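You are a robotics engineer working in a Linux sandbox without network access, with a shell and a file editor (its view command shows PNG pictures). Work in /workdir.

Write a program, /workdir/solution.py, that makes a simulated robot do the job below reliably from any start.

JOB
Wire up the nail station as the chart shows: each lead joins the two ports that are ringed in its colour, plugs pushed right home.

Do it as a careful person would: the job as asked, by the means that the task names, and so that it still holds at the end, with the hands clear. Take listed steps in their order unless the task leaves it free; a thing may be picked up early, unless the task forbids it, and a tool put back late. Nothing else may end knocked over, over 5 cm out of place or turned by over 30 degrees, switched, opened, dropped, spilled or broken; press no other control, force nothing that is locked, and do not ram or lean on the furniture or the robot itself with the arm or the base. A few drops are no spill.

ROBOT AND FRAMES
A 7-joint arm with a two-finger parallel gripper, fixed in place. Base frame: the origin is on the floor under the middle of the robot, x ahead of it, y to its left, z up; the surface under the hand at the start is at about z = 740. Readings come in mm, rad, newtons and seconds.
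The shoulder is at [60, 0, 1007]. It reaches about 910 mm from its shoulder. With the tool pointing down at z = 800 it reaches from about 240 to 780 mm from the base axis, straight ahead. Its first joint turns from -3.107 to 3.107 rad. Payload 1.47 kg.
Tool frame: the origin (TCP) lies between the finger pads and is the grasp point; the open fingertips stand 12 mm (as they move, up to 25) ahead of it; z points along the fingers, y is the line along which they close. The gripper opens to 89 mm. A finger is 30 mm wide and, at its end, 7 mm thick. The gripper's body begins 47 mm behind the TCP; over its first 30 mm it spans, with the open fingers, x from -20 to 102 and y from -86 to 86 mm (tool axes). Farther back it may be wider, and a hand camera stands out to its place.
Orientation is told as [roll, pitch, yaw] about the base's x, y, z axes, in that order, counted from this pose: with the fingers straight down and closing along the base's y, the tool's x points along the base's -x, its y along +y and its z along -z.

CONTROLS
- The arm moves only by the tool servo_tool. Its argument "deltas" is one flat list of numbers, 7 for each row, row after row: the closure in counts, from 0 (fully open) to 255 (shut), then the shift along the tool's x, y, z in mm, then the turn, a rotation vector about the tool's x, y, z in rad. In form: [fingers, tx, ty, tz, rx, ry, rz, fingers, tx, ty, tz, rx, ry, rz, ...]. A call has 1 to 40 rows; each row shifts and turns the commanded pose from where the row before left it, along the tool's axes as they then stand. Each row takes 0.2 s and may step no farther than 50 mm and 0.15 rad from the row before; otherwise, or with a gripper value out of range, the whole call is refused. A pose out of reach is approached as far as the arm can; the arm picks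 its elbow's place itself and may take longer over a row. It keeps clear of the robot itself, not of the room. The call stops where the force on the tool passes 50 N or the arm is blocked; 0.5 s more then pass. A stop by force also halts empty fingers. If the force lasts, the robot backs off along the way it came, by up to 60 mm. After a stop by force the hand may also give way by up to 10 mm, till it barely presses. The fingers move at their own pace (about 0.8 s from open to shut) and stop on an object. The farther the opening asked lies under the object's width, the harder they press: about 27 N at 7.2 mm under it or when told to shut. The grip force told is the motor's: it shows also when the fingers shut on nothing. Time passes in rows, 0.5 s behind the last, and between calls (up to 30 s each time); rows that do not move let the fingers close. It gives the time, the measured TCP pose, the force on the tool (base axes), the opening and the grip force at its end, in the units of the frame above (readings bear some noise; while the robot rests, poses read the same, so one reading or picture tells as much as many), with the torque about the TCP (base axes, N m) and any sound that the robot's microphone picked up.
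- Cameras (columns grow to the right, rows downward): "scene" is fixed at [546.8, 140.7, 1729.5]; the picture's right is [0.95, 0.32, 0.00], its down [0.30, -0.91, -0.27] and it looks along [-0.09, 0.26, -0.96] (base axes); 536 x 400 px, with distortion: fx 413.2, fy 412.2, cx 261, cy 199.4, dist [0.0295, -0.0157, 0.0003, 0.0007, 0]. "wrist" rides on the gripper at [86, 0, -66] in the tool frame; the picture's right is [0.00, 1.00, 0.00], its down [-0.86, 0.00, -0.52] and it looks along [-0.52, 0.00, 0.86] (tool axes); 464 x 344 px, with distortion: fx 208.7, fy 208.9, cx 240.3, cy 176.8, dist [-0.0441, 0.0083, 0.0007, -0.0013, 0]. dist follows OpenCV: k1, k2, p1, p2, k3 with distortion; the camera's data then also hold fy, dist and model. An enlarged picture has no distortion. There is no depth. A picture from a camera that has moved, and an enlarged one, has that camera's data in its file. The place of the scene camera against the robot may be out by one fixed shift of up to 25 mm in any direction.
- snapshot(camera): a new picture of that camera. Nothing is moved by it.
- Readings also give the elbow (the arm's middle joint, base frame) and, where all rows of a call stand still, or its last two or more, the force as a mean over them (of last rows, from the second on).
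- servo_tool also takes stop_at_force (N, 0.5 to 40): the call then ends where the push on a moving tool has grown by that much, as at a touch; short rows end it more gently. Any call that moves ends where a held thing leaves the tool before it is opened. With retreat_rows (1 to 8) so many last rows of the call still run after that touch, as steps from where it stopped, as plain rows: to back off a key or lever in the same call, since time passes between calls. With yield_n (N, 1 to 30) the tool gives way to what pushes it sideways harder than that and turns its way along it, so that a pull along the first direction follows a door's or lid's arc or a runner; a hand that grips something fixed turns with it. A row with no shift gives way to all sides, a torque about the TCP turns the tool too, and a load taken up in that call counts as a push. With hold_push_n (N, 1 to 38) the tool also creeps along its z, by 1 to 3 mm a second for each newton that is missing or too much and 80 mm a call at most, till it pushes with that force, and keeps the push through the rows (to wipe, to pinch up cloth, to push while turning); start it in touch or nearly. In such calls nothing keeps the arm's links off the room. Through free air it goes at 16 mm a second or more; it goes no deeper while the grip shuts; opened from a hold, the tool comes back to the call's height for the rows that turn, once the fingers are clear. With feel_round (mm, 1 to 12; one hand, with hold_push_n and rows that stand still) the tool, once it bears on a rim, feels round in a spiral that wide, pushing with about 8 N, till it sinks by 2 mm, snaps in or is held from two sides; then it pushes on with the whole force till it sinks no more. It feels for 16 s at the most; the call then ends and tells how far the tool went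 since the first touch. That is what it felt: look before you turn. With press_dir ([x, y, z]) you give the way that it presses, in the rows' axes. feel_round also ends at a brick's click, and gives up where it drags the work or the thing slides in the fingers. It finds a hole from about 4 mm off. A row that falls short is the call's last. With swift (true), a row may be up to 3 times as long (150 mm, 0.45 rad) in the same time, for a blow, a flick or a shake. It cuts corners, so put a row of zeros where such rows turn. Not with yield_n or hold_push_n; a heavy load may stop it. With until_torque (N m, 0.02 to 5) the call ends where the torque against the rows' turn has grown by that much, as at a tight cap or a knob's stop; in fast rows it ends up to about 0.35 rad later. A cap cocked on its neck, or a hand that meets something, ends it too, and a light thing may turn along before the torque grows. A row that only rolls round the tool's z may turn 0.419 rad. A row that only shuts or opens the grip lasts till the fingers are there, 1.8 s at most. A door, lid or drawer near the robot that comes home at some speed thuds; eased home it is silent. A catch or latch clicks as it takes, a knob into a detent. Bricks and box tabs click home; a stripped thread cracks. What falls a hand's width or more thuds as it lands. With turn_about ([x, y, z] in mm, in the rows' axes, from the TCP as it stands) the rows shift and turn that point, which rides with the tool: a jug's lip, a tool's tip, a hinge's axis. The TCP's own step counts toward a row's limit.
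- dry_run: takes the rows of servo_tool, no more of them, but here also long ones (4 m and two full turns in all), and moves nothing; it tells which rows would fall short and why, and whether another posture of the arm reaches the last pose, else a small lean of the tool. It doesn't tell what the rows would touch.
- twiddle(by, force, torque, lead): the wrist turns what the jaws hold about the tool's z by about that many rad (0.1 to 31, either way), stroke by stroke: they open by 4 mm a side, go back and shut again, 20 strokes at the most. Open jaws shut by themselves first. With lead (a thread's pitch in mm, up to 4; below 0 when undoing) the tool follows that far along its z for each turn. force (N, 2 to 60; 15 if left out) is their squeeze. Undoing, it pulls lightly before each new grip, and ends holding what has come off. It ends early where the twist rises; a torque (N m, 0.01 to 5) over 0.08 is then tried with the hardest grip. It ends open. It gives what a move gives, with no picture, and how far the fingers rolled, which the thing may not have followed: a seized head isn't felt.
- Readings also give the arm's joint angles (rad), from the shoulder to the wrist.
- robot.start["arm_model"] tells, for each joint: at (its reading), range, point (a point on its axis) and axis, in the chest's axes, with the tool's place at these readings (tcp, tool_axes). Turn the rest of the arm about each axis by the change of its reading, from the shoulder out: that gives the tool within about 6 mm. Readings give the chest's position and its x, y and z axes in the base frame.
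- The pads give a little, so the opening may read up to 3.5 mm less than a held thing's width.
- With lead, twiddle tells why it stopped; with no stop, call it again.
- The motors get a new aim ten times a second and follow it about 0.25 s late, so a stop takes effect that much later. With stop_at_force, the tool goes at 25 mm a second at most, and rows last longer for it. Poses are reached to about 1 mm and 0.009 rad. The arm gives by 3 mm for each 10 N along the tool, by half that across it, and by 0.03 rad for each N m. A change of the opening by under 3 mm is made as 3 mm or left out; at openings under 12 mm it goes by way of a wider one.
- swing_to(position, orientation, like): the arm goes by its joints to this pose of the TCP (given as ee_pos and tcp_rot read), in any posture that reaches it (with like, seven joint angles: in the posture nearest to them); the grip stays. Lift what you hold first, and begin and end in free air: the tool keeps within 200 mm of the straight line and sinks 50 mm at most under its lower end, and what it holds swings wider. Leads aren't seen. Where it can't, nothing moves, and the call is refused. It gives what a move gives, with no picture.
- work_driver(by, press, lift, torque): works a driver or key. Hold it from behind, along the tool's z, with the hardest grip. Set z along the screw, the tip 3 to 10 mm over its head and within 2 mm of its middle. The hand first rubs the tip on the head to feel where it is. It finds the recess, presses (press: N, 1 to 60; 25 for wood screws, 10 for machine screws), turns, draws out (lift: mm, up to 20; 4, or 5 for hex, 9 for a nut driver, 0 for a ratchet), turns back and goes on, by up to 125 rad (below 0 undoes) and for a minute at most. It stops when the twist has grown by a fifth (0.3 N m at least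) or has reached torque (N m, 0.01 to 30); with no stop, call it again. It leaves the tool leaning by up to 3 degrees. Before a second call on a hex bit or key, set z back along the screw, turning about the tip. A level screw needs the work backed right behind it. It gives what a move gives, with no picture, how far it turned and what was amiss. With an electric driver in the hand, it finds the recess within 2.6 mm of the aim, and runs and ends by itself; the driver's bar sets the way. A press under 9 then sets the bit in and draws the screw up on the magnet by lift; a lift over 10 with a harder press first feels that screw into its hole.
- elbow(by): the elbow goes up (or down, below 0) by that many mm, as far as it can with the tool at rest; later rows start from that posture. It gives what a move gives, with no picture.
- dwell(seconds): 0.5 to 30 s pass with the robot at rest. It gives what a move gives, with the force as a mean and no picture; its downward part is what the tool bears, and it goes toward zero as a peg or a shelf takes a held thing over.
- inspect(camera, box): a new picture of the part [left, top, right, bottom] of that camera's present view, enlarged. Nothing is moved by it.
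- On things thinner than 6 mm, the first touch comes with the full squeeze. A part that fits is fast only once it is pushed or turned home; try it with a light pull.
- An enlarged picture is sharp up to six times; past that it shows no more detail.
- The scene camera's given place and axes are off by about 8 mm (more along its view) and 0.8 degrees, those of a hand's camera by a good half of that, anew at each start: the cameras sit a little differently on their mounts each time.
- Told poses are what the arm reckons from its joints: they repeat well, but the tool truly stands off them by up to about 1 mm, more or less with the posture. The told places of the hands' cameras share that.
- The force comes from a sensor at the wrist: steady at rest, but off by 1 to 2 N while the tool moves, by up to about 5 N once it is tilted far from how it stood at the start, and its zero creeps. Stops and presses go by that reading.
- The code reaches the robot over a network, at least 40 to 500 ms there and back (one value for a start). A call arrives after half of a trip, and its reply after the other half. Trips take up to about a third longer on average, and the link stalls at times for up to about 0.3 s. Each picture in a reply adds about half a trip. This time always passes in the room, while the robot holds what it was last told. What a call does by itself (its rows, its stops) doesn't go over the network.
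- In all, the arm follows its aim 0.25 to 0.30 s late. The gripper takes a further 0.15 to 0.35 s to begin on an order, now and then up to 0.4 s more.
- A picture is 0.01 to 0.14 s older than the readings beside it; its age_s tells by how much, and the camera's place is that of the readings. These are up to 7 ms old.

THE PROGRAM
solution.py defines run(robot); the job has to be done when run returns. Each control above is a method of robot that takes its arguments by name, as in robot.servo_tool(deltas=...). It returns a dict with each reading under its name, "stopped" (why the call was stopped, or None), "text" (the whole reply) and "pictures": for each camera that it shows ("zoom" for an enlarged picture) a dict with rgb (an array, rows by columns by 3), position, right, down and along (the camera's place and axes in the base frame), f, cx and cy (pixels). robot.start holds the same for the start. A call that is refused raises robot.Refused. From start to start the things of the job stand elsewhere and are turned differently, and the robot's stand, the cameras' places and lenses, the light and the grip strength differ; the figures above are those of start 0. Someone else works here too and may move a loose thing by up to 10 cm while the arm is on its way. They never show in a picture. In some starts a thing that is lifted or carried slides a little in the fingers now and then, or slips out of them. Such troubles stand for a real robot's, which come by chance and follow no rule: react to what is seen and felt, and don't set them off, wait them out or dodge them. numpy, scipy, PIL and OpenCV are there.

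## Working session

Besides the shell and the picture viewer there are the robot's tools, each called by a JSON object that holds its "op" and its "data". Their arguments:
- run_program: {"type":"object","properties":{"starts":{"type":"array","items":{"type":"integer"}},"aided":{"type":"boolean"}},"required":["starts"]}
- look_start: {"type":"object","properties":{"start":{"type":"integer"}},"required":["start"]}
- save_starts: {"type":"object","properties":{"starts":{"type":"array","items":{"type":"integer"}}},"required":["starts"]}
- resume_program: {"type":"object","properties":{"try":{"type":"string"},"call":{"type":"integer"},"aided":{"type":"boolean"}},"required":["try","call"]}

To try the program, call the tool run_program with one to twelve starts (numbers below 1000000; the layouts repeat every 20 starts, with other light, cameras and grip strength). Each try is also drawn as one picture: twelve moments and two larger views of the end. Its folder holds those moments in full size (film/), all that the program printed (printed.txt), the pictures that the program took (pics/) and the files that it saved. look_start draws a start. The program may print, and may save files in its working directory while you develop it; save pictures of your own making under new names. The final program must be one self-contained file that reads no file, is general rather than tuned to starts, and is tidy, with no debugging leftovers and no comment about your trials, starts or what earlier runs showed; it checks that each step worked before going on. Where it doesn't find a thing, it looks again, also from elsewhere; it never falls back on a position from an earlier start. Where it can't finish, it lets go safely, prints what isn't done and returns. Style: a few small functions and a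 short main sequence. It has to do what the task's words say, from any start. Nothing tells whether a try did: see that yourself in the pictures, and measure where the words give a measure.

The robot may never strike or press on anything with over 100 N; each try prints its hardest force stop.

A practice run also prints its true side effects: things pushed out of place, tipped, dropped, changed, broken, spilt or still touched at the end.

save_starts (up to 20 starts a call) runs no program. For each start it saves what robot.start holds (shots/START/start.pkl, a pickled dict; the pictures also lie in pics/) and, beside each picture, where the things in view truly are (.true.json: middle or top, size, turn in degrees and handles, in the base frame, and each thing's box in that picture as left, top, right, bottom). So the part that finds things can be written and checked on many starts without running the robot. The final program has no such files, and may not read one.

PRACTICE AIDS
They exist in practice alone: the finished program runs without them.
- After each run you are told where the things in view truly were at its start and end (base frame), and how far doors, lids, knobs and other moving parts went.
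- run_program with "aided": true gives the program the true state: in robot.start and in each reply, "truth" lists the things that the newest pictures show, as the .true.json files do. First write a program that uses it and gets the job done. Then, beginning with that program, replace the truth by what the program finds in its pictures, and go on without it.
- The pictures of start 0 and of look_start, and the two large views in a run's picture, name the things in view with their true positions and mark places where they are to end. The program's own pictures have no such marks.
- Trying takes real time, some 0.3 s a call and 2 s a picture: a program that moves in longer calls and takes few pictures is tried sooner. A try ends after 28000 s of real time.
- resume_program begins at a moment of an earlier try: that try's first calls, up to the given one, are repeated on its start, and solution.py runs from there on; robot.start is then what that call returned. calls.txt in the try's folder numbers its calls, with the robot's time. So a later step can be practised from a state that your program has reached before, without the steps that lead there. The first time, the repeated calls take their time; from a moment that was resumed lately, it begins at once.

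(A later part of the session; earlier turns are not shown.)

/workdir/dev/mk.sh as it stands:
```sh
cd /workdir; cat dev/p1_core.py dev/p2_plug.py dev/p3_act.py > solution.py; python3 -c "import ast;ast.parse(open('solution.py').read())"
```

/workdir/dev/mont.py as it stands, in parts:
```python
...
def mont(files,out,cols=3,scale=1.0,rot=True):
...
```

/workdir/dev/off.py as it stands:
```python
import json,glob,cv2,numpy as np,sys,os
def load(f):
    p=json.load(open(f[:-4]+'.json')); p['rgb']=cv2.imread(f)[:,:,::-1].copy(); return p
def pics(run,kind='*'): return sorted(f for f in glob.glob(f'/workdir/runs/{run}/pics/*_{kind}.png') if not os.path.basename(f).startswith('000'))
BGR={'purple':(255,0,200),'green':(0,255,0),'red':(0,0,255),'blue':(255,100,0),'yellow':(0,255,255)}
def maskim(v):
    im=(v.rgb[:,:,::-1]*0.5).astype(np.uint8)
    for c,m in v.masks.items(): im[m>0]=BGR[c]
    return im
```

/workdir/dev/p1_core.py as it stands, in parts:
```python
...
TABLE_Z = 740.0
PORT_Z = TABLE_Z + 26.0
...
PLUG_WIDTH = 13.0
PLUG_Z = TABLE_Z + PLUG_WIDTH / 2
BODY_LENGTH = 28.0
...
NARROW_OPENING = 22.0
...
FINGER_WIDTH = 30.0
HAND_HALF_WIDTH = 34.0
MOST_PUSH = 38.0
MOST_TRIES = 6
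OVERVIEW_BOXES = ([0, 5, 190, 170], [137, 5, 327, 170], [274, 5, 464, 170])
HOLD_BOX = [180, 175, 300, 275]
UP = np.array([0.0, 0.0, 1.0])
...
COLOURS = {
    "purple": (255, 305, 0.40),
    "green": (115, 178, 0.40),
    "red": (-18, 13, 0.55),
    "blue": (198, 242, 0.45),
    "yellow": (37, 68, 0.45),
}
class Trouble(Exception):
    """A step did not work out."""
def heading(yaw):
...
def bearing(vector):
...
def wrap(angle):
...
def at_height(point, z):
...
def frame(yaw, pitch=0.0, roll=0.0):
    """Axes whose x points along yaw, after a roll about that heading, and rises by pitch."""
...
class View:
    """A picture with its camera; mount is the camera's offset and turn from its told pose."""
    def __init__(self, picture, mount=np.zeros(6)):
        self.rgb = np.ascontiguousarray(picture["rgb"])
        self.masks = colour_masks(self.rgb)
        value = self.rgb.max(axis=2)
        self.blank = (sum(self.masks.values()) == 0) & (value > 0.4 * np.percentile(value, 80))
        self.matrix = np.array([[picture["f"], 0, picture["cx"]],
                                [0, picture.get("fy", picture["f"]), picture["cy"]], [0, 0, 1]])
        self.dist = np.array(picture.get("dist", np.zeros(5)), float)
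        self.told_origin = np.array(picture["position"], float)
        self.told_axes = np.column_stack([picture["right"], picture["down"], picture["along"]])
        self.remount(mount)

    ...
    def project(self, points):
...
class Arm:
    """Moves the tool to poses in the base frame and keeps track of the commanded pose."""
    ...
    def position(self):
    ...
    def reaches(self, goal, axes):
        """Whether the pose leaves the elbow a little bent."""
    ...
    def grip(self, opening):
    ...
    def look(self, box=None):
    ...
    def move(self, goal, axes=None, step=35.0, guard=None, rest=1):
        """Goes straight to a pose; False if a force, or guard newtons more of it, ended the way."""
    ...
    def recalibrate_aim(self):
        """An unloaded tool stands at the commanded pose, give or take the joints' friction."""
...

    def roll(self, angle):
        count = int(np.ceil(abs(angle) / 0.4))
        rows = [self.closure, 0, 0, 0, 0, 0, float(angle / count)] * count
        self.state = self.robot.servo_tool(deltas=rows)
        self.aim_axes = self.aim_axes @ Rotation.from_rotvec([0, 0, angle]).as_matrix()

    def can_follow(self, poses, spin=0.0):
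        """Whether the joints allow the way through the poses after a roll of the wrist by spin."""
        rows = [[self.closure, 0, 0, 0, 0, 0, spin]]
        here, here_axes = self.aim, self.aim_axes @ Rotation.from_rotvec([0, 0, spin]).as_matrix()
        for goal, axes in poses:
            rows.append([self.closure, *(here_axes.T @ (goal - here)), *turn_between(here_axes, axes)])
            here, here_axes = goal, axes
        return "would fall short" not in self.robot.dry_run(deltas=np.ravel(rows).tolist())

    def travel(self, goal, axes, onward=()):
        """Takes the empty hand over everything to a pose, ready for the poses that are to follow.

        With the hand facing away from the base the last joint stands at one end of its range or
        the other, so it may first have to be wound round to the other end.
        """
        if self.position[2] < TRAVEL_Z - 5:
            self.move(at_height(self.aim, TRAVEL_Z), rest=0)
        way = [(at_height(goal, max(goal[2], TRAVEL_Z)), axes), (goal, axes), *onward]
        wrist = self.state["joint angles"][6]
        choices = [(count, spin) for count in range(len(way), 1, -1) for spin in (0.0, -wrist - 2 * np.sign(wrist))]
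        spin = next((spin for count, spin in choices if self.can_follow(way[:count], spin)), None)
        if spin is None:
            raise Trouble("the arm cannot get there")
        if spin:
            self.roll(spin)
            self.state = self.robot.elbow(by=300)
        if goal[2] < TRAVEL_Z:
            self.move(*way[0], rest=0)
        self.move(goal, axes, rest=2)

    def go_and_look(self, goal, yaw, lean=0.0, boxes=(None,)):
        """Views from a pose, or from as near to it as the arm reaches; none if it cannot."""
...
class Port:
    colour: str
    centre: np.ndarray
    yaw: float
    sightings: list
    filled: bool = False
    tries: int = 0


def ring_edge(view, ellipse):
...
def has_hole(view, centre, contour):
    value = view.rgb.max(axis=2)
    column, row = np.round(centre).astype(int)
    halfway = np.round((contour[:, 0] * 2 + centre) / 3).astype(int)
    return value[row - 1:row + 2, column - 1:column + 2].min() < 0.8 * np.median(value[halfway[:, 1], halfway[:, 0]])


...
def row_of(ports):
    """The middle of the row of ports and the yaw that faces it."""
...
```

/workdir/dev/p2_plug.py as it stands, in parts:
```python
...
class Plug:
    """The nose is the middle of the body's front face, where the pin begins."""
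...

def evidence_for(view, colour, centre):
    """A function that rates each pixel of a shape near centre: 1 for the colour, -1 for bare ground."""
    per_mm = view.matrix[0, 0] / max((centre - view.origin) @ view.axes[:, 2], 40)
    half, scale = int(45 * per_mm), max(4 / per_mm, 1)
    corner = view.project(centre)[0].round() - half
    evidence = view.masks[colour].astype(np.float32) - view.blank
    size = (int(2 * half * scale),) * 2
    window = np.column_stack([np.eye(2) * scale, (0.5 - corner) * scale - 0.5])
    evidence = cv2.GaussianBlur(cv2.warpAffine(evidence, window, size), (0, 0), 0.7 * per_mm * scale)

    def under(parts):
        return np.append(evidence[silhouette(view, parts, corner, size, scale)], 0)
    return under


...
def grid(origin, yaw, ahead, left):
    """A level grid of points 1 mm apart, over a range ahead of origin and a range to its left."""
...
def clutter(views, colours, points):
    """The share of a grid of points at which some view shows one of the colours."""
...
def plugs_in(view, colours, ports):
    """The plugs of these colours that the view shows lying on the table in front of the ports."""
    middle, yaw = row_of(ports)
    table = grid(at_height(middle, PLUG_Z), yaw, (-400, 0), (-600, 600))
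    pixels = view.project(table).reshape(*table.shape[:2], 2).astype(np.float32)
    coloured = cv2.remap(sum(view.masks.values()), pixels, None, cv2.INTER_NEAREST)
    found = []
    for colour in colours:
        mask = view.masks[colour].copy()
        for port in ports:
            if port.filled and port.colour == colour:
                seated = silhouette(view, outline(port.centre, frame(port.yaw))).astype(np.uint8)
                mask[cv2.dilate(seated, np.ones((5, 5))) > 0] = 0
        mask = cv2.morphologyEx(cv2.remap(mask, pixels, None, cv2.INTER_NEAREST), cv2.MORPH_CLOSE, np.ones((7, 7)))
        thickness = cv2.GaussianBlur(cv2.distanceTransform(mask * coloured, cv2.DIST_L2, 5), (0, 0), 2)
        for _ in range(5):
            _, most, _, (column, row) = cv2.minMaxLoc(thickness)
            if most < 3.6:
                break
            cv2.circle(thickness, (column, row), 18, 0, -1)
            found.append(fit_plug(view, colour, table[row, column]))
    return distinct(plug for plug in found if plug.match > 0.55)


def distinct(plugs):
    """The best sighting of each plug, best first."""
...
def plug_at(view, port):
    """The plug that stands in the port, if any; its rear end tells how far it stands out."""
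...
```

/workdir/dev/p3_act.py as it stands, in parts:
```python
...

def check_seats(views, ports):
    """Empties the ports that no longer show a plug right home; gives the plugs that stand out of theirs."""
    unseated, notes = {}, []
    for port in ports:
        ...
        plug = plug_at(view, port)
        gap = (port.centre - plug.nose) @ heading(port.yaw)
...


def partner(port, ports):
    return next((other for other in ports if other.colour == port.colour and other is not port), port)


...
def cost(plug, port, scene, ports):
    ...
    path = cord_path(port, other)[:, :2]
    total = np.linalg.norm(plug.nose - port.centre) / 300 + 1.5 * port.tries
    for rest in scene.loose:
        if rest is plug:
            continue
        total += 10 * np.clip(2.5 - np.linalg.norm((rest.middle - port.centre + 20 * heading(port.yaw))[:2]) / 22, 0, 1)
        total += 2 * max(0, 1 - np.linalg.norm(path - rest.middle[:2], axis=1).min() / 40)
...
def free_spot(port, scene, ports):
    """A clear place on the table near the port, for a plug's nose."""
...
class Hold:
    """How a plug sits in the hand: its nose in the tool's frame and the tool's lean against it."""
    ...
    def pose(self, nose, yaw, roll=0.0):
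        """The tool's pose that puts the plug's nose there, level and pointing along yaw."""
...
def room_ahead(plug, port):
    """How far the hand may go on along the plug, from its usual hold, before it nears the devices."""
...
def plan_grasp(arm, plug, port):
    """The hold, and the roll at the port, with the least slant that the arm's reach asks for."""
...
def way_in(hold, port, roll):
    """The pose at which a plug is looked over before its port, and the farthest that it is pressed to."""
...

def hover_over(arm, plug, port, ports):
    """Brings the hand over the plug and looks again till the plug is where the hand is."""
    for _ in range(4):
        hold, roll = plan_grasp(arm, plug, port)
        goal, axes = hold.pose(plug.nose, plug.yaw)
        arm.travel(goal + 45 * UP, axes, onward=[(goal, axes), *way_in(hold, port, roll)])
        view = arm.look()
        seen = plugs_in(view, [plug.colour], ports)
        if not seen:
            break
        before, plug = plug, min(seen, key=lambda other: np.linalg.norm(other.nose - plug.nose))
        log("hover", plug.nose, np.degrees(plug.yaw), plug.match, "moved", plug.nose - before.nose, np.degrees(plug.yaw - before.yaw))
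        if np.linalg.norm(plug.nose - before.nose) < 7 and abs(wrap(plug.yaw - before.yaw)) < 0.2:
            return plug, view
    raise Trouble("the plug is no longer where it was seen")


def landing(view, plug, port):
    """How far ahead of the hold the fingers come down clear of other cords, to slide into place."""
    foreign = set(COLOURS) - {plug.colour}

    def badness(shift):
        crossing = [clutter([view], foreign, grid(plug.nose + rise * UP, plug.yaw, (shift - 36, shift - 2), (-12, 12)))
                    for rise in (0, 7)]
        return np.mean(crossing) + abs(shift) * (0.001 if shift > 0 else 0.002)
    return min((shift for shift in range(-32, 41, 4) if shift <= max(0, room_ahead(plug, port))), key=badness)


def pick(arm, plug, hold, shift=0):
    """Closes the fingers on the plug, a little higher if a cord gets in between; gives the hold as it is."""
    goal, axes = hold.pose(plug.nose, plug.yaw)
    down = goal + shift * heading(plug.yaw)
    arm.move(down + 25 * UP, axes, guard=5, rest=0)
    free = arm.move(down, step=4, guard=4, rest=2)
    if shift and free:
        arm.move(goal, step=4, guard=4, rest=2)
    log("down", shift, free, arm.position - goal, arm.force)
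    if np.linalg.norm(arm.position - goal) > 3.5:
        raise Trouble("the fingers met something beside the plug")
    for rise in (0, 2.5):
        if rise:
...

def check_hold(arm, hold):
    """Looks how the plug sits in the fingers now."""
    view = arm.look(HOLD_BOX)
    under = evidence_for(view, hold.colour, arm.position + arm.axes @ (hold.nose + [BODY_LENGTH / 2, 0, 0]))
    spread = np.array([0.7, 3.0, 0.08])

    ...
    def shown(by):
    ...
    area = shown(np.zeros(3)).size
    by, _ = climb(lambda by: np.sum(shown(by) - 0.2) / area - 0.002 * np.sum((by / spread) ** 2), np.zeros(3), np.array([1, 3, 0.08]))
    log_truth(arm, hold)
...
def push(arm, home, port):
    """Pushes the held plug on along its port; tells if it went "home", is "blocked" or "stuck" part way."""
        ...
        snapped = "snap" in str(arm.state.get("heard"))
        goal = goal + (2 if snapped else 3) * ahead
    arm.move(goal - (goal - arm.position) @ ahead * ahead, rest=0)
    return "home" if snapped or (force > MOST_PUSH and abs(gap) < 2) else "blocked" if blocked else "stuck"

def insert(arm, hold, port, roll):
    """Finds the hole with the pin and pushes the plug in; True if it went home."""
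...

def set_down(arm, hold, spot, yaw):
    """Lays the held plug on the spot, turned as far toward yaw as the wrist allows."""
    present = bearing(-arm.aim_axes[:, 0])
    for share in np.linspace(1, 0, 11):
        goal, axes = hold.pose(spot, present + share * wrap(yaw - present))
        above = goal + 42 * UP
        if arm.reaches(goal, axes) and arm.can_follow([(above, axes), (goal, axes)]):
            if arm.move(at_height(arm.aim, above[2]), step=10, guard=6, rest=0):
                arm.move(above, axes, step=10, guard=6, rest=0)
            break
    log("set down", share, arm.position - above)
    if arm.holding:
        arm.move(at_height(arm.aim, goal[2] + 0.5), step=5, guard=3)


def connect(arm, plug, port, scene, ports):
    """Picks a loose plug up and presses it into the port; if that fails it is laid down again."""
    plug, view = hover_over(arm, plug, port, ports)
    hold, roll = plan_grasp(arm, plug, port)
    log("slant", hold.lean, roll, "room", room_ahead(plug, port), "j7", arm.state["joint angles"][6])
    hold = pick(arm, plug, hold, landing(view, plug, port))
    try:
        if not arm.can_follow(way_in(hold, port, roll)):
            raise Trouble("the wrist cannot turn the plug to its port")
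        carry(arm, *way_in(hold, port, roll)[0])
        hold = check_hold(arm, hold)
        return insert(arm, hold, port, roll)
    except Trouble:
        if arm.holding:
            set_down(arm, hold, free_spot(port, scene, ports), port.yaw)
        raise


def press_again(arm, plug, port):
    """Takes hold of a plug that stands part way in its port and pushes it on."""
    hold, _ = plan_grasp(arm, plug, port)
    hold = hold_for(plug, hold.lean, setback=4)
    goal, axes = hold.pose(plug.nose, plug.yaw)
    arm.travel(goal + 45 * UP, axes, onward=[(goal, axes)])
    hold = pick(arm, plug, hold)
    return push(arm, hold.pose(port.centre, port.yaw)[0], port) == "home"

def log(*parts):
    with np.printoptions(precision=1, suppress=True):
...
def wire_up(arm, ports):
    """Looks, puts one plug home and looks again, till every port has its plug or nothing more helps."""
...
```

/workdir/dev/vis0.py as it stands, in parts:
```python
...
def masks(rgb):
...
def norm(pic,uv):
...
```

View /workdir/v/a.png

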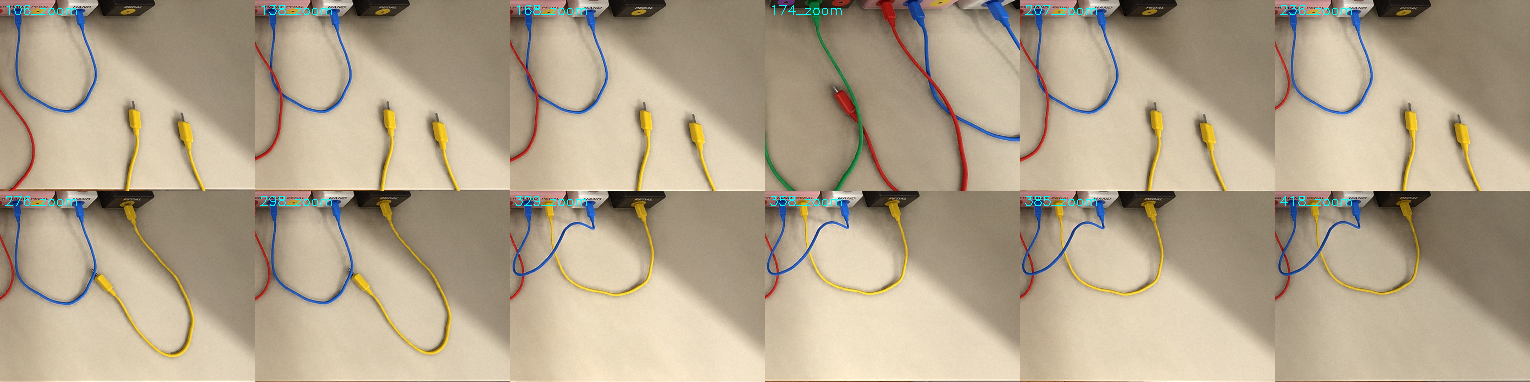

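```bash
cd /workdir && python3 - <<'EOF'
s=open('dev/p1_core.py').read()
s=s.replace('''        value = self.rgb.max(axis=2)
        self.blank = (sum(self.masks.values()) == 0) & (value > 0.4 * np.percentile(value, 80))
''','')
s=s.replace('''    tries: int = 0
''','''    tries: int = 0
    home_gap: float = None
''')
s=s.replace('''    def roll(self, angle):
        count = int(np.ceil(abs(angle) / 0.4))
        rows = [self.closure, 0, 0, 0, 0, 0, float(angle / count)] * count
        self.state = self.robot.servo_tool(deltas=rows)
        self.aim_axes = self.aim_axes @ Rotation.from_rotvec([0, 0, angle]).as_matrix()
''','''    def spin(self, angle, step=0.4):
        count = int(np.ceil(abs(angle) / step))
        rows = [self.closure, 0, 0, 0, 0, 0, float(angle / count)] * count
        self.state = self.robot.servo_tool(deltas=rows + [self.closure, 0, 0, 0, 0, 0, 0])
        self.aim_axes = self.aim_axes @ Rotation.from_rotvec([0, 0, angle]).as_matrix()
        self.recalibrate_aim()

    @property
    def long_way(self):
        """The spin that takes the last joint from its end of the range toward the other."""
        wrist = self.state["joint angles"][6]
        return -wrist - 2 * np.sign(wrist)
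''')
s=s.replace('''        wrist = self.state["joint angles"][6]
        choices = [(count, spin) for count in range(len(way), 1, -1) for spin in (0.0, -wrist - 2 * np.sign(wrist))]
''','''        choices = [(count, spin) for count in range(len(way), 1, -1) for spin in (0.0, self.long_way)]
''').replace("self.roll(spin)","self.spin(spin)").replace("after a roll of the wrist by spin","after a spin of the wrist")
open('dev/p1_core.py','w').write(s)

s=open('dev/p2_plug.py').read()
s=s.replace('''def evidence_for(view, colour, centre):
    """A function that rates each pixel of a shape near centre: 1 for the colour, -1 for bare ground."""
''','''def evidence_for(view, colour, centre, shade=0.0):
    """A function that rates each pixel of a shape near centre.

    The colour counts 1 and bare ground -1; other leads, and what is darker than shade, count 0.
    """
''').replace('''    evidence = view.masks[colour].astype(np.float32) - view.blank
''','''    value = view.rgb.max(axis=2)
    bare = (sum(view.masks.values()) == 0) & (value >= shade * np.percentile(value, 80))
    evidence = view.masks[colour].astype(np.float32) - bare
''')
s=s.replace('''    return distinct(plug for plug in found if plug.match > 0.55)''','''    return distinct(plug for plug in found if plug.match > 0.55 and (middle - plug.nose) @ heading(yaw) > 5)''')
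open('dev/p2_plug.py','w').write(s)

s=open('dev/p3_act.py').read()
def sub(a,b,new):
    global s
    i=s.index(a); j=s.index(b,i); s=s[:i]+new+s[j:]
sub('def check_seats','def partner','''def gap_of(plug, port):
    return (port.centre - plug.nose) @ heading(port.yaw)


def check_seats(views, ports):
    """Empties the ports whose plug has come out since it went home; gives the plugs that stand part way in."""
    unseated, notes = {}, []
    for port in ports:
        view = min(views, key=lambda view: abs(view.project(port.centre)[0, 0] - view.rgb.shape[1] / 2))
        plug = plug_at(view, port)
        gap = gap_of(plug, port)
        notes.append((port.colour[0] + "+" * port.filled, round(float(gap), 1), round(float(plug.match), 2)))
        if port.home_gap is None and port.filled:
            port.home_gap = gap
        if port.filled and (plug.match < 0.3 or gap > port.home_gap + 2):
            port.filled, port.home_gap = False, None
        if port.tries and not port.filled and plug.match > 0.5:
            unseated[port] = plug
    log("seats", notes)
    return unseated


''')
s=s.replace('''    total = np.linalg.norm(plug.nose - port.centre) / 300 + 1.5 * port.tries
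''','''    total = np.linalg.norm(plug.nose - port.centre) / 300 + 1.5 * port.tries
    if not other.filled:
        middle = row_of(ports)[0]
        total += 2.5 * (np.linalg.norm(other.centre - middle) > max(np.linalg.norm(port.centre - middle), 260))
''')
sub('def hover_over','def check_hold','''def hover_over(arm, plug, port, ports):
    """Brings the hand over the plug and looks again till the plug is where the hand is."""
    for _ in range(4):
        hold, roll = plan_grasp(arm, plug, port)
        goal, axes = hold.pose(plug.nose, plug.yaw)
        arm.travel(goal + HOVER * UP, axes, onward=[(goal, axes), *way_in(hold, port, roll)])
        view = arm.look()
        seen = [other for other in plugs_in(view, [plug.colour], ports) if np.linalg.norm(other.nose - plug.nose) < 40]
        if not seen and port.tries > 1:
            return plug, view
        if not seen:
            break
        before, plug = plug, min(seen, key=lambda other: np.linalg.norm(other.nose - plug.nose))
        log("hover", plug.nose, np.degrees(plug.yaw), plug.match, "moved", plug.nose - before.nose, np.degrees(plug.yaw - before.yaw))
        if np.linalg.norm(plug.nose - before.nose) < 7 and abs(wrap(plug.yaw - before.yaw)) < 0.2:
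            return plug, view
    raise Trouble("the plug is no longer where it was seen")


def landings(view, plug, hold, port, ports):
    """Places for the fingers to come down, clearest first: so far ahead of the hold, at it or behind it."""
    foreign = set(COLOURS) - {plug.colour}
    others = [other for other in plugs_in(view, COLOURS, ports) if np.linalg.norm(other.middle - plug.middle) > 9]
    others += [Plug(other.colour, other.centre, other.yaw) for other in ports if other.filled]
    spines = [other.nose + along * heading(other.yaw) for other in others for along in range(-34, 12, 5)]
    centre = at_height(plug.nose + hold.nose[0] * heading(plug.yaw), PLUG_Z)
    ahead, left, up = ((np.reshape(spines, (-1, 3)) - centre) @ frame(plug.yaw)).T

    def badness(shift):
        on_plugs = np.sum((abs(ahead - shift) < 20) & (abs(left) < 25.5 + up / 4))
        on_cords = [clutter([view], foreign, grid(centre + rise * UP, plug.yaw, (shift - 17, shift + 17), (-12, 12)))
                    for rise in (0, 7)]
        return 0.1 * on_plugs + np.mean(on_cords) + abs(shift) * (0.001 if shift > 0 else 0.002)

    zones = [range(-8, 9, 4), range(-44, -11, 4), range(12, 57, 4)]
    zones = [[shift for shift in zone if shift <= max(0, room_ahead(plug, port))] for zone in zones]
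    return sorted((min(zone, key=badness) for zone in zones if zone), key=badness)


def reach_down(arm, plug, hold, shifts=(0,)):
    """Lowers the open fingers at the first clear place and slides them along the plug toward the hold."""
    goal, axes = hold.pose(plug.nose, plug.yaw)
    for shift in shifts:
        down = goal + shift * heading(plug.yaw)
        arm.move(down + HOVER * UP, axes, guard=5, rest=0)
        arm.move(down, step=5, guard=4, rest=2)
        log("down", shift, arm.position - down, arm.force)
        if arm.position[2] < goal[2] + 3:
            if shift:
                arm.move(goal, step=4, guard=4, rest=2)
                log("swept", arm.position - goal, arm.force)
            return
        arm.move(at_height(arm.aim, goal[2] + HOVER), rest=0)
    raise Trouble("the fingers found no room beside the plug")


def grasp(arm, plug, hold):
    """Closes the fingers, a little higher if a cord gets in between; gives the hold as it then is."""
    arm.grip(0)
    log("width", arm.state["width"], arm.state["grasp_force"])
    if arm.state["width"] > PLUG_WIDTH + 1.2:
        arm.grip(NARROW_OPENING)
        arm.move(arm.aim + 2.5 * UP)
        arm.grip(0)
        log("width again", arm.state["width"])
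    return Hold(plug.colour, arm.axes.T @ (plug.nose - arm.position) * [1, 0, 1], hold.lean)


def tow(arm, goal, axes=None, rest=0):
    """Moves the held plug, gently enough to notice if its lead is caught."""
    arrived = arm.move(goal, axes, step=10, guard=6, rest=rest)
    if not arm.holding:
        raise Trouble("the plug slipped out of the fingers")
    if not arrived:
        raise Trouble("the lead is caught")


def back_out(arm, port, ports):
    """Draws the held plug back along the table, from under any cord or plug, and lifts it."""
    yaw = bearing(-arm.aim_axes[:, 0])
    beside = any(other.filled and np.linalg.norm((other.centre - arm.aim)[:2]) < 75 for other in ports)
    arm.move(arm.aim - 18 * heading(yaw) - 20 * beside * heading(port.yaw) + 1.5 * UP, step=10, guard=5, rest=0)
    tow(arm, arm.aim + CARRY_RISE * UP)


def carry(arm, hold, port, roll):
    """Takes the plug to a spot before its port; gives the roll there that the wrist's range asks for."""
    side = np.sign(arm.state["joint angles"][6])
    rolls = [roll] + [side * more for more in (0.15, 0.3, 0.45, 0.55) if more > side * roll]
    for spin, roll in [(0.0, roll) for roll in rolls] + [(arm.long_way, roll)]:
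        way = way_in(hold, port, roll)
        if arm.can_follow(way, spin):
            log("carry", spin, roll)
            if spin:
                tow(arm, arm.aim + 30 * UP)
                arm.spin(spin, step=0.2)
            tow(arm, *way[0], rest=2)
            return roll
    raise Trouble("the wrist cannot turn the plug to its port")


''')
s=s.replace('''(hold.nose + [BODY_LENGTH / 2, 0, 0]))
''','''(hold.nose + [BODY_LENGTH / 2, 0, 0]), shade=0.4)
''').replace("np.sum(shown(by) - 0.2)","np.sum(shown(by) - 0.05)")
s=s.replace('''        goal = goal + (2 if snapped else 3) * ahead
    arm.move(goal - (goal - arm.position) @ ahead * ahead, rest=0)
''','''        goal = goal + (2 if snapped else 3) * ahead + 0.22 * (arm.force + force * ahead)
    arm.move(arm.position, rest=0)
''')
sub('def set_down','def log(','''def set_down(arm, hold, spot, yaw):
    """Lays the held plug on the spot, turned as far toward yaw as the wrist allows."""
    present = bearing(-arm.aim_axes[:, 0])
    for share in np.linspace(1, 0, 6):
        goal, axes = hold.pose(spot, present + share * wrap(yaw - present))
        above = goal + CARRY_RISE * UP
        if arm.reaches(goal, axes) and arm.can_follow([(above, axes), (goal, axes)]):
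            if arm.move(at_height(arm.aim, above[2]), step=10, guard=6, rest=0):
                arm.move(above, axes, step=10, guard=6, rest=0)
            break
    log("set down", share, arm.position - above)
    if arm.holding:
        arm.move(at_height(arm.aim, goal[2] + 0.5), step=5, guard=3)


def connect(arm, plug, port, scene, ports):
    """Picks a loose plug up and presses it into the port; if that fails it is laid on a clear spot."""
    plug, view = hover_over(arm, plug, port, ports)
    hold, roll = plan_grasp(arm, plug, port)
    shifts = landings(view, plug, hold, port, ports)
    log("slant", hold.lean, roll, "room", room_ahead(plug, port), "j7", arm.state["joint angles"][6], "landings", shifts, "elbow", arm.state["elbow"])
    reach_down(arm, plug, hold, shifts)
    hold = grasp(arm, plug, hold)
    try:
        back_out(arm, port, ports)
        if abs(arm.state["width"] - PLUG_WIDTH) > 1.2 or not 2 < -hold.nose[0] - FINGER_WIDTH / 2 < 20:
            raise Trouble("the plug is not well held")
        roll = carry(arm, hold, port, roll)
        hold = check_hold(arm, hold)
        return insert(arm, hold, port, roll)
    except Trouble:
        if arm.holding:
            set_down(arm, hold, free_spot(port, scene, ports), port.yaw)
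        raise


def press_again(arm, plug, port):
    """Looks closely at a plug that seems to stand out of its port, and pushes it on by its shoulders."""
    hold, roll = plan_grasp(arm, plug, port)
    goal, axes = hold.pose(plug.nose, plug.yaw, roll)
    arm.travel(goal + HOVER * UP, axes, onward=[hold.pose(port.centre, port.yaw, roll)])
    plug = plug_at(arm.look(), port)
    log("close look", gap_of(plug, port), plug.match)
    if plug.match < 0.5:
        raise Trouble("no plug stands in the port")
    if gap_of(plug, port) < 1.5:
        return True
    hold.nose += [-BODY_LENGTH + 3, 0, -4]
    reach_down(arm, plug, hold, roll=roll)
    arm.grip(0)
    log("width", arm.state["width"])
    return push(arm, hold.pose(port.centre + 1.5 * heading(port.yaw), port.yaw, roll)[0], port) == "home"


''')
s=s.replace('''def reach_down(arm, plug, hold, shifts=(0,)):''','''def reach_down(arm, plug, hold, shifts=(0,), roll=0.0):''').replace('''    goal, axes = hold.pose(plug.nose, plug.yaw)
    for shift in shifts:''','''    goal, axes = hold.pose(plug.nose, plug.yaw, roll)
    for shift in shifts:''')
open('dev/p3_act.py','w').write(s)
s=open('dev/p1_core.py').read()
s=s.replace("MOST_PUSH =","HOVER = 45.0\nCARRY_RISE = 40.0\nMOST_PUSH =")
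open('dev/p1_core.py','w').write(s)
EOF
sh dev/mk.sh; cd dev;  python3 t_hold.py 011_start21 011_start22 011_start25 | sed 's/.*slid/slid/; s/pose.*//' | paste - - - | head -12
cat > t_seat.py <<'EOF'
from off import *
import re
exec(open('/workdir/solution.py').read())
def setup(run):
    txt=open(f'/workdir/runs/{run}/log.txt').read()
    m=re.search(r'mount (\[.*?\]) (\[.*\]) (\S+)',txt)
    mount=np.array(eval(m.group(1))); P=eval(m.group(2))
    ports=[Port(c,np.array([x,y,PORT_Z]),0,[]) for c,x,y in P]
    yaw=row_of(ports)[1]
    for p in ports: p.yaw=yaw
    return mount,ports
if __name__=='__main__':
  for run in sys.argv[1:]:
    mount,ports=setup(run)
    zs=[f for f in pics(run,'zoom') if load(f)['f']<700]
    G=[]
    for k in range(0,len(zs),3):
        views=[View(load(f),mount) for f in zs[k:k+3]]
        if views[0].origin[2]<1150: continue
        row=[]
        for port in ports:
            view = min(views, key=lambda view: abs(view.project(port.centre)[0, 0] - view.rgb.shape[1] / 2))
            p=plug_at(view,port); row.append((gap_of(p,port),p.match))
        G.append(row)
    G=np.array(G)
    print(run,' '.join(f'{p.colour[0]}:'+(f'{g[g[:,1]>.3,0].min():.1f}..{g[g[:,1]>.3,0].max():.1f}/{g[g[:,1]>.3,1].min():.2f}' if (g[:,1]>.3).any() else '-')+f'|{g[g[:,1]<=.3,1].max():.1f}' for p,g in zip(ports,G.transpose(1,0,2))))
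EOF
python3 t_seat.py 011_start2{1,2,3,4,5,6}
```

```text
slid [ 0.1 -0.9] 0.04 match 0.84 0.85 	slid [0.1 1.1] -0.03 match 0.78 0.78 	slid [0.3 0.6] -0.01 match 0.82 0.82 
slid [ 0.1 -0.9] 0.01 match 0.82 0.82 	slid [-0.3  0. ] -0.01 match 0.72 0.72 	slid [-0.1  0.5] -0.02 match 0.64 0.64 
slid [ 0.2 -1.6] 0.02 match 0.71 0.72 	slid [ 0.1 -0.7] 0.02 match 0.83 0.83 	slid [-0.1  0.2] 0.01 match 0.77 0.78 
slid [-0.1 -0.5] 0.02 match 0.8 0.8 	slid [ 0.3 -0.2] 0.02 match 0.88 0.88 	slid [ 0.4 -0.9] 0.01 match 0.87 0.87 
slid [ 0.5 -1.2] 0.05 match 0.88 0.89 	slid [ 0.  -0.5] 0.01 match 0.84 0.85 	slid [-0.  -1.1] 0.04 match 0.83 0.85 
slid [ 0.4 -0.6] 0.01 match 0.87 0.87 	slid [0.3 0.3] 0.01 match 0.81 0.82 	slid [ 0.4 -0.5] 0.02 match 0.79 0.79 
slid [0.4 0.5] -0.02 match 0.73 0.73 	slid [ 0.5 -0.3] 0.02 match 0.82 0.83 	slid [-0.1 -0.5] 0.03 match 0.63 0.64 
slid [0.2 0.9] -0.02 match 0.72 0.73 	slid [0.4 0.1] 0.01 match 0.83 0.83 	slid [ 0.2 -0.3] 0.01 match 0.7 0.7 
slid [0.3 0.9] -0.03 match 0.65 0.65 	slid [0.3 0. ] 0.03 match 0.79 0.81 	slid [0.3 0.4] -0.02 match 0.79 0.79 
011_start21 p:-0.5..0.5/0.84|-0.5 p:-1.5..-0.5/0.81|-0.7 g:-1.0..0.0/0.84|-0.5 g:-1.5..-0.5/0.81|-0.7 r:-1.5..-1.0/0.75|-0.6 r:-2.5..-1.0/0.75|-0.6 b:-1.0..0.0/0.78|-0.5 b:0.0..1.5/0.87|-0.5 y:-|-0.4 y:2.5..5.5/0.85|-0.4
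011_start22 p:1.0..2.0/0.82|-0.3 p:0.0..1.5/0.79|-0.6 g:-0.5..1.5/0.81|-0.6 g:0.5..2.0/0.78|-0.4 r:-0.5..1.0/0.77|-0.5 r:-|-0.6 b:-|-0.5 b:-1.0..0.0/0.75|-0.5 y:0.0..1.0/0.82|-0.4 y:-0.5..1.5/0.76|-0.4
011_start23 p:0.0..1.0/0.85|-0.3 p:-|-0.6 g:0.0..1.0/0.80|-0.4 g:-2.0..-1.0/0.82|-0.6 r:-1.0..0.5/0.85|-0.3 r:-1.0..0.5/0.82|-0.4 b:0.0..2.0/0.80|-0.5 b:-1.0..0.5/0.83|-0.5 y:0.5..4.5/0.85|-0.4 y:0.0..2.0/0.86|-0.3
011_start24 p:-1.0..-0.5/0.85|-0.4 p:-1.5..-0.5/0.74|-0.7 g:-1.5..-1.0/0.86|-0.5 g:-2.0..-2.0/0.84|-0.7 r:-2.0..-1.5/0.78|-0.6 r:-2.0..-1.5/0.81|-0.6 b:-1.0..0.0/0.85|-0.2 b:-0.5..0.0/0.80|-0.5 y:0.0..2.0/0.89|-0.5 y:0.5..1.0/0.88|-0.4
011_start25 p:-0.5..0.5/0.84|-0.4 p:-1.0..-1.0/0.76|-0.6 g:-0.5..0.5/0.81|-0.4 g:-1.5..-1.0/0.79|-0.6 r:-1.5..-0.5/0.79|-0.5 r:-1.5..-0.5/0.83|-0.4 b:-1.5..0.0/0.81|-0.5 b:-2.0..-1.0/0.83|-0.5 y:-1.5..-0.5/0.81|-0.5 y:0.0..4.5/0.82|-0.4
011_start26 p:1.0..1.0/0.87|-0.3 p:-2.0..-1.0/0.79|-0.6 g:0.0..1.0/0.85|-0.4 g:-1.0..0.0/0.82|-0.6 r:-1.5..-0.5/0.84|-0.3 r:-1.0..0.0/0.81|-0.5 b:-0.5..1.0/0.83|-0.5 b:-1.0..1.0/0.83|-0.5 y:0.5..2.0/0.88|-0.4 y:1.5..2.5/0.87|-0.4
```

```bash
cd /workdir && python3 - <<'EOF'
import sys
sys.path.insert(0,'dev')
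from off import *
from mont import mont
exec(open('solution.py').read())
ims=[];S=[];H=[];M=[]
for run in ('011_start21','011_start23','011_start25','011_start26'):
    f=[f for f in pics(run,'zoom') if load(f)['f']<700][-3]
    v=View(load(f))
    image = cv2.GaussianBlur(v.rgb.astype(np.float32) / 255, (0, 0), 0.6)
    hsv = cv2.cvtColor(image, cv2.COLOR_RGB2HSV)
    pale = image[(hsv[..., 1] < 0.35) & (hsv[..., 2] > 0.25) & (hsv[..., 2] < 0.97)]
    cast = np.median(pale / pale.mean(axis=1, keepdims=True), axis=0)
    hsv = cv2.cvtColor(image / cast, cv2.COLOR_RGB2HSV)
    cr=lambda a:np.ascontiguousarray(a[::-1,::-1][0:110,190:300])
    ims.append(cr(v.rgb[:,:,::-1])); M.append(cr(maskim(v)))
    S.append(cv2.applyColorMap(cr((hsv[...,1]*255).clip(0,255).astype(np.uint8)),cv2.COLORMAP_JET))
    H.append(cv2.applyColorMap(cr(((hsv[...,0]-20)*255/50).clip(0,255).astype(np.uint8)),cv2.COLORMAP_JET))
mont(ims+M+S+H,'v/a.png',8,1.6)
EOF
```

```text
(no output)
```

View /workdir/v/a.png

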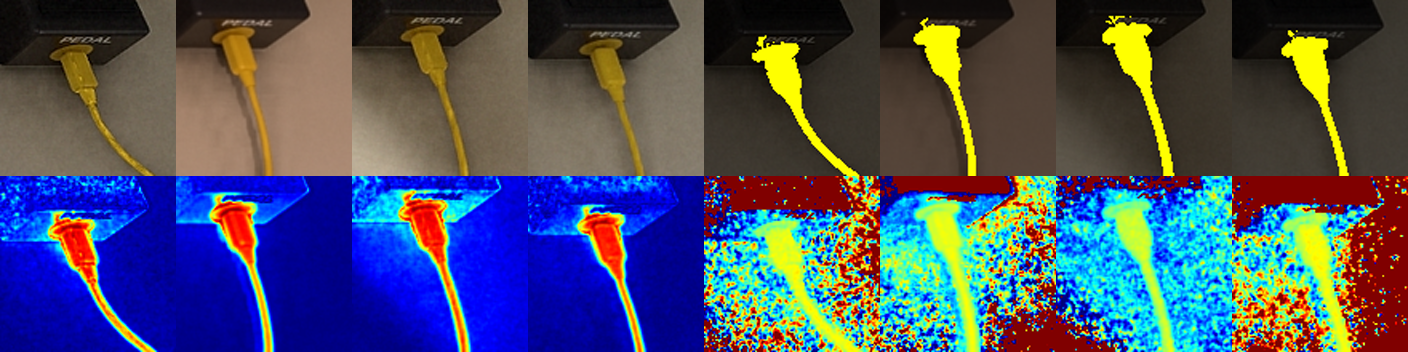

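```bash
cd /workdir/dev && cat > t_over.py <<'EOF'
from t_seat import *
import t_seat as S
def truth(run):
    st=int(run.split('start')[1])%20
    T=[t for t in json.load(open(f'/workdir/shots/{st}/pics/000_scene.true.json'))['things'] if 'plug' in t['name']]
    return [Plug(t['name'].split()[0],np.array(t['centre'])+heading(np.radians(t['yaw']+90))*(14 if t['size'][2]==48 else 12),np.radians(t['yaw']+90)) for t in T]
def evaluate(runs):
    E={c:[] for c in COLOURS}; miss=0
    for run in runs:
        mount,ports=setup(run)
        zs=[f for f in pics(run,'zoom') if load(f)['f']<700][:3]
        found=distinct([p for f in zs for p in plugs_in(S.View(load(f),mount),COLOURS,ports)])
        for t in truth(run):
            c=[p for p in found if p.colour==t.colour and np.linalg.norm(p.nose-t.nose)<10]
            if not c: miss+=1; continue
            d=frame(t.yaw).T@(c[0].nose-t.nose); E[t.colour].append([d[0],d[1],np.degrees(wrap(c[0].yaw-t.yaw)),c[0].match])
    for c,e in E.items():
        e=np.array(e); print('  ',c,e.mean(0).round(2),e.std(0).round(2),e[:,3].min().round(2))
    print('miss',miss)
if __name__=='__main__':
    runs=[f'011_start2{k}' for k in range(1,7)]
    evaluate(runs)
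    for k,v in dict(purple=.45,green=.45,red=.55,blue=.55,yellow=.6).items(): S.COLOURS[k]=S.COLOURS[k][:2]+(v,)
    evaluate(runs)
EOF
python3 t_over.py
```

```text
   purple [0.02 0.37 0.44 0.79] [1.2  0.84 0.86 0.02] 0.75
   green [-0.12  0.64  0.87  0.77] [1.11 0.93 0.54 0.03] 0.71
   red [-0.12  0.16 -0.09  0.7 ] [1.05 1.13 0.89 0.04] 0.65
   blue [-0.25 -0.1  -0.6   0.86] [1.17 0.98 0.42 0.02] 0.82
   yellow [-0.4   0.65 -0.36  0.87] [1.16 1.13 0.84 0.05] 0.75
miss 0
   purple [-0.02  0.47  0.54  0.72] [1.36 0.78 1.25 0.05] 0.59
   green [-0.18  0.61  0.76  0.72] [1.03 0.94 0.88 0.03] 0.65
   red [-0.12  0.16 -0.09  0.7 ] [1.05 1.13 0.89 0.04] 0.65
   blue [-0.27 -0.19 -0.73  0.77] [1.12 0.94 0.62 0.03] 0.73
   yellow [-0.49  0.49 -1.12  0.71] [1.23 1.13 1.14 0.04] 0.65
miss 1
```

```bash
cd /workdir && python3 - <<'EOF'
s=open('dev/p1_core.py').read()
s=s.replace("HOLD_BOX =","HOVER_BOX = [120, 85, 360, 265]\nHOLD_BOX =").replace('"yellow": (37, 68, 0.45)','"yellow": (37, 68, 0.48)')
open('dev/p1_core.py','w').write(s)
s=open('dev/p3_act.py').read()
s=s.replace("view = arm.look()","view = arm.look(HOVER_BOX)").replace("plug_at(arm.look(), port)","plug_at(arm.look(HOVER_BOX), port)")
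open('dev/p3_act.py','w').write(s)
EOF
cat > dev/mkres.py <<'EOF'
# usage: mkres.py run [extra.py] -> solution.py that resumes with that run's survey
import sys,re,pickle,os
run=sys.argv[1]
os.system('sh /workdir/dev/mk.sh')
txt=open(f'/workdir/runs/{run}/log.txt').read()
m=re.search(r'mount (\[.*?\]) (\[.*\]) (\S+)',txt)
s=pickle.load(open('/workdir/shots/0/start.pkl','rb'))
tail=f'''

def resumed(robot):
    robot.start.setdefault("arm_model", {s["arm_model"]!r})
    arm = Arm(robot); arm.mount = np.array({m.group(1)})
    ports = [Port(c, np.array([x, y, PORT_Z]), 0, []) for c, x, y in {m.group(2)}]
    yaw = row_of(ports)[1]
    for p in ports: p.yaw = yaw
    log("mount", arm.mount.round(4).tolist(), [(p.colour, *p.centre[:2].round(1).tolist()) for p in ports], ports[0].yaw)
    arm.grip(NARROW_OPENING)
    views = arm.go_and_look(at_height(row_of(ports)[0] - 115 * heading(yaw), TABLE_Z + 375), yaw, boxes=OVERVIEW_BOXES)
    for p in ports: p.tries = 1
    for p in check_seats(views, ports): p.filled = True
    for p in ports: p.tries = int(p.filled)
    return arm, ports

def run(robot):
    arm, ports = resumed(robot)
    wire_up(arm, ports)
    print("done", sum(port.filled for port in ports), [port.tries for port in ports])
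'''
if len(sys.argv)>2: tail+=open(sys.argv[2]).read()
open('/workdir/solution.py','a').write(tail)
EOF
python3 dev/mkres.py 011_start22; grep -n "MOVE" runs/011_start22/log.txt | sed -n 8,10p; awk '$2>372 && $2<420' runs/011_start22/calls.txt | grep -B1 -m2 inspect;  tail -1 runs/011_start22/calls.txt; tail -1 runs/011_start23/calls.txt
```

```text
128:MOVE purple -329 try 1 t 368.0
145:MOVE blue 82 try 1 t 411.6
154:MOVE blue 82 try 2 t 429.4
249 386.6 s servo_tool
250 386.8 s inspect
--
264 411.6 s servo_tool
265 411.8 s inspect
438 628.7 s inspect
757 1098.9 s inspect
```

{"op": "resume_program", "data": {"try": "011_start22", "call": 290}}

```text
start 22: the program ran to its end; ended at 757 s after 253 calls; force stops 0; side effects: none; picture: runs/012_start22/film.png
truly, at the start (base frame, mm): purple lead middle [130.0, 424.0, 743.0]; purple plug middle [200.0, 512.0, 746.0], turned -59.0 degrees; purple plug middle [240.0, 445.0, 746.0], turned -59.0 degrees; green lead middle [277.0, 309.0, 743.0]; green plug middle [369.0, 372.0, 746.0], turned -75.0 degrees; green plug middle [388.0, 297.0, 746.0], turned -79.0 degrees; red lead middle [379.0, 240.0, 744.0]; red plug middle [438.0, 343.0, 746.0], turned -47.0 degrees; red plug middle [476.0, 278.0, 747.0], turned -45.0 degrees; blue lead middle [447.0, 161.0, 744.0]; blue plug middle [504.0, 252.0, 746.0], turned -54.0 degrees; blue plug middle [561.0, 199.0, 746.0], turned -55.0 degrees; yellow lead middle [570.0, 4.0, 743.0]; yellow plug middle [664.0, 68.0, 746.0], turned -76.0 degrees; yellow plug middle [683.0, -7.0, 746.0], turned -76.0 degrees
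truly, at the end (base frame, mm): purple lead middle [302.0, 394.0, 752.0]; purple plug middle [292.0, 539.0, 766.0], turned -45.0 degrees; purple plug middle [446.0, 385.0, 765.0], turned -46.0 degrees; green lead middle [349.0, 337.0, 750.0]; green plug middle [370.0, 461.0, 765.0], turned -45.0 degrees; green plug middle [475.0, 355.0, 765.0], turned -45.0 degrees; red lead middle [456.0, 228.0, 750.0]; red plug middle [505.0, 325.0, 765.0], turned -45.0 degrees; red plug middle [553.0, 277.0, 765.0], turned -45.0 degrees; blue lead middle [543.0, 133.0, 748.0]; blue plug middle [549.0, 265.0, 746.0], turned -28.0 degrees; blue plug middle [672.0, 162.0, 766.0], turned -45.0 degrees; yellow lead middle [605.0, 85.0, 752.0]; yellow plug middle [614.0, 219.0, 766.0], turned -45.0 degrees; yellow plug middle [742.0, 92.0, 766.0], turned -45.0 degrees
blue plug: the plug is not well held
blue plug: the fingers found no room beside the plug
blue plug: the fingers found no room beside the plug
blue plug: the fingers found no room beside the plug
blue plug: the fingers found no room beside the plug
blue plug: the fingers found no room beside the plug
done 9 [1, 1, 1, 1, 1, 2, 6, 1, 1, 1]
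```

```bash
cd /workdir && grep -v -E "^seats|push" runs/012_start22/log.txt | sed 's/the force on the tool changed.*got//' | cut -c1-140 | sed -n 2,45p; python3 - <<'EOF'
import sys
sys.path.insert(0,'dev')
from off import *
from mont import mont
zs=[f for f in pics('012_start22','zoom') if 380<load(f)['f']<420]
print(len(zs))
mont(zs[:6],'v/a.png',3,0.9)
EOF
```

```text
overview 0 115 2 [('b', -14, -42, 26, 0.74), ('r', -6, -51, 21, 0.7)]
costs [(4.2, 'b'), (10.7, 'r')]
MOVE blue 82 try 1 t 451.4
hover [515.1 277.  746.5] 72.69 0.84 moved [0.  0.6 0. ] 1.17
slant 0.0 -0.0 room 31.66 j7 2.14 landings [-40, 28, -8] elbow [159.1, 137.1, 1251.9]
down -40 [0.2 0.4 0.4] [ 0.4 -0.5  1.1]
swept [-0.7  0.2  0.1] [ 0.2 -0.9  1.3]
width 2.7 26.6
set down 1.0 [ 0.3  0.2 -0.1]
TROUBLE blue the plug is not well held
overview 0 115 2 [('b', -87, -50, -4, 0.83), ('r', -53, -46, 8, 0.69)]
costs [(0.2, 'r'), (3.1, 'b')]
MOVE red 40 try 1 t 492.5
hover [539.7 246.3 746.5] 53.88 0.76 moved [0.3 0.  0. ] 0.6
slant 0.0 -0.0 room 43.77 j7 2.35 landings [0, 12, -12] elbow [162.9, 144.9, 1246.0]
down 0 [-0.2 -0.1  0.5] [ 0.3 -0.3  0. ]
width 12.9 27.1
carry 0.0 -0.0
hold [-19.6   0.   23.1] 0.0 slid [ 0.3 -0.7] 0.03 match 0.85 0.86 pose [494.3, 218.3, 811.1] [-0.002, 0.0, 0.787]
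ready [ 0.4 -0.2 -0.1] [ 0.5 -0.6 -0.1]
overview 0 115 1 []
overview 180 80 1 []
overview -180 80 1 [('b', -42, -16, 19, 0.76)]
costs [(1.7, 'b')]
MOVE blue 82 try 2 t 554.0
hover [554.3 275.8 746.5] 62.18 0.76 moved [1.3 0.4 0. ] -1.44
slant 0.0 -0.0 room 7.61 j7 -3.03 landings [-20, -8] elbow [330.1, -110.1, 1067.8]
  stopped: stopped in row 8:  [-0.6 -1.3  2.1]
down -20 [-0.2  0.6 17.3] [-0.6 -1.3  2.1]
  stopped: stopped in row 8:  [ 0.  -0.2  0.9]
down -8 [ 0.   0.5 18.4] [ 0.  -0.2  0.9]
TROUBLE blue the fingers found no room beside the plug
overview 0 115 1 []
overview 180 80 1 []
overview -180 80 1 [('b', -42, -15, 18, 0.73)]
costs [(3.2, 'b')]
MOVE blue 82 try 3 t 585.3
hover [554.  275.4 746.5] 61.91 0.73 moved [ 1.  -0.3  0. ] -1.09
slant 0.0 -0.0 room 8.23 j7 -3.02 landings [-20, -8] elbow [331.1, -109.0, 1064.1]
  stopped: stopped in row 8:  [-0.2 -1.2  2.2]
down -20 [-0.   0.2 17.6] [-0.2 -1.2  2.2]
  stopped: stopped in row 8:  [ 0.4 -1.   1.4]
down -8 [ 0.   0.9 17.8] [ 0.4 -1.   1.4]
TROUBLE blue the fingers found no room beside the plug
56
```

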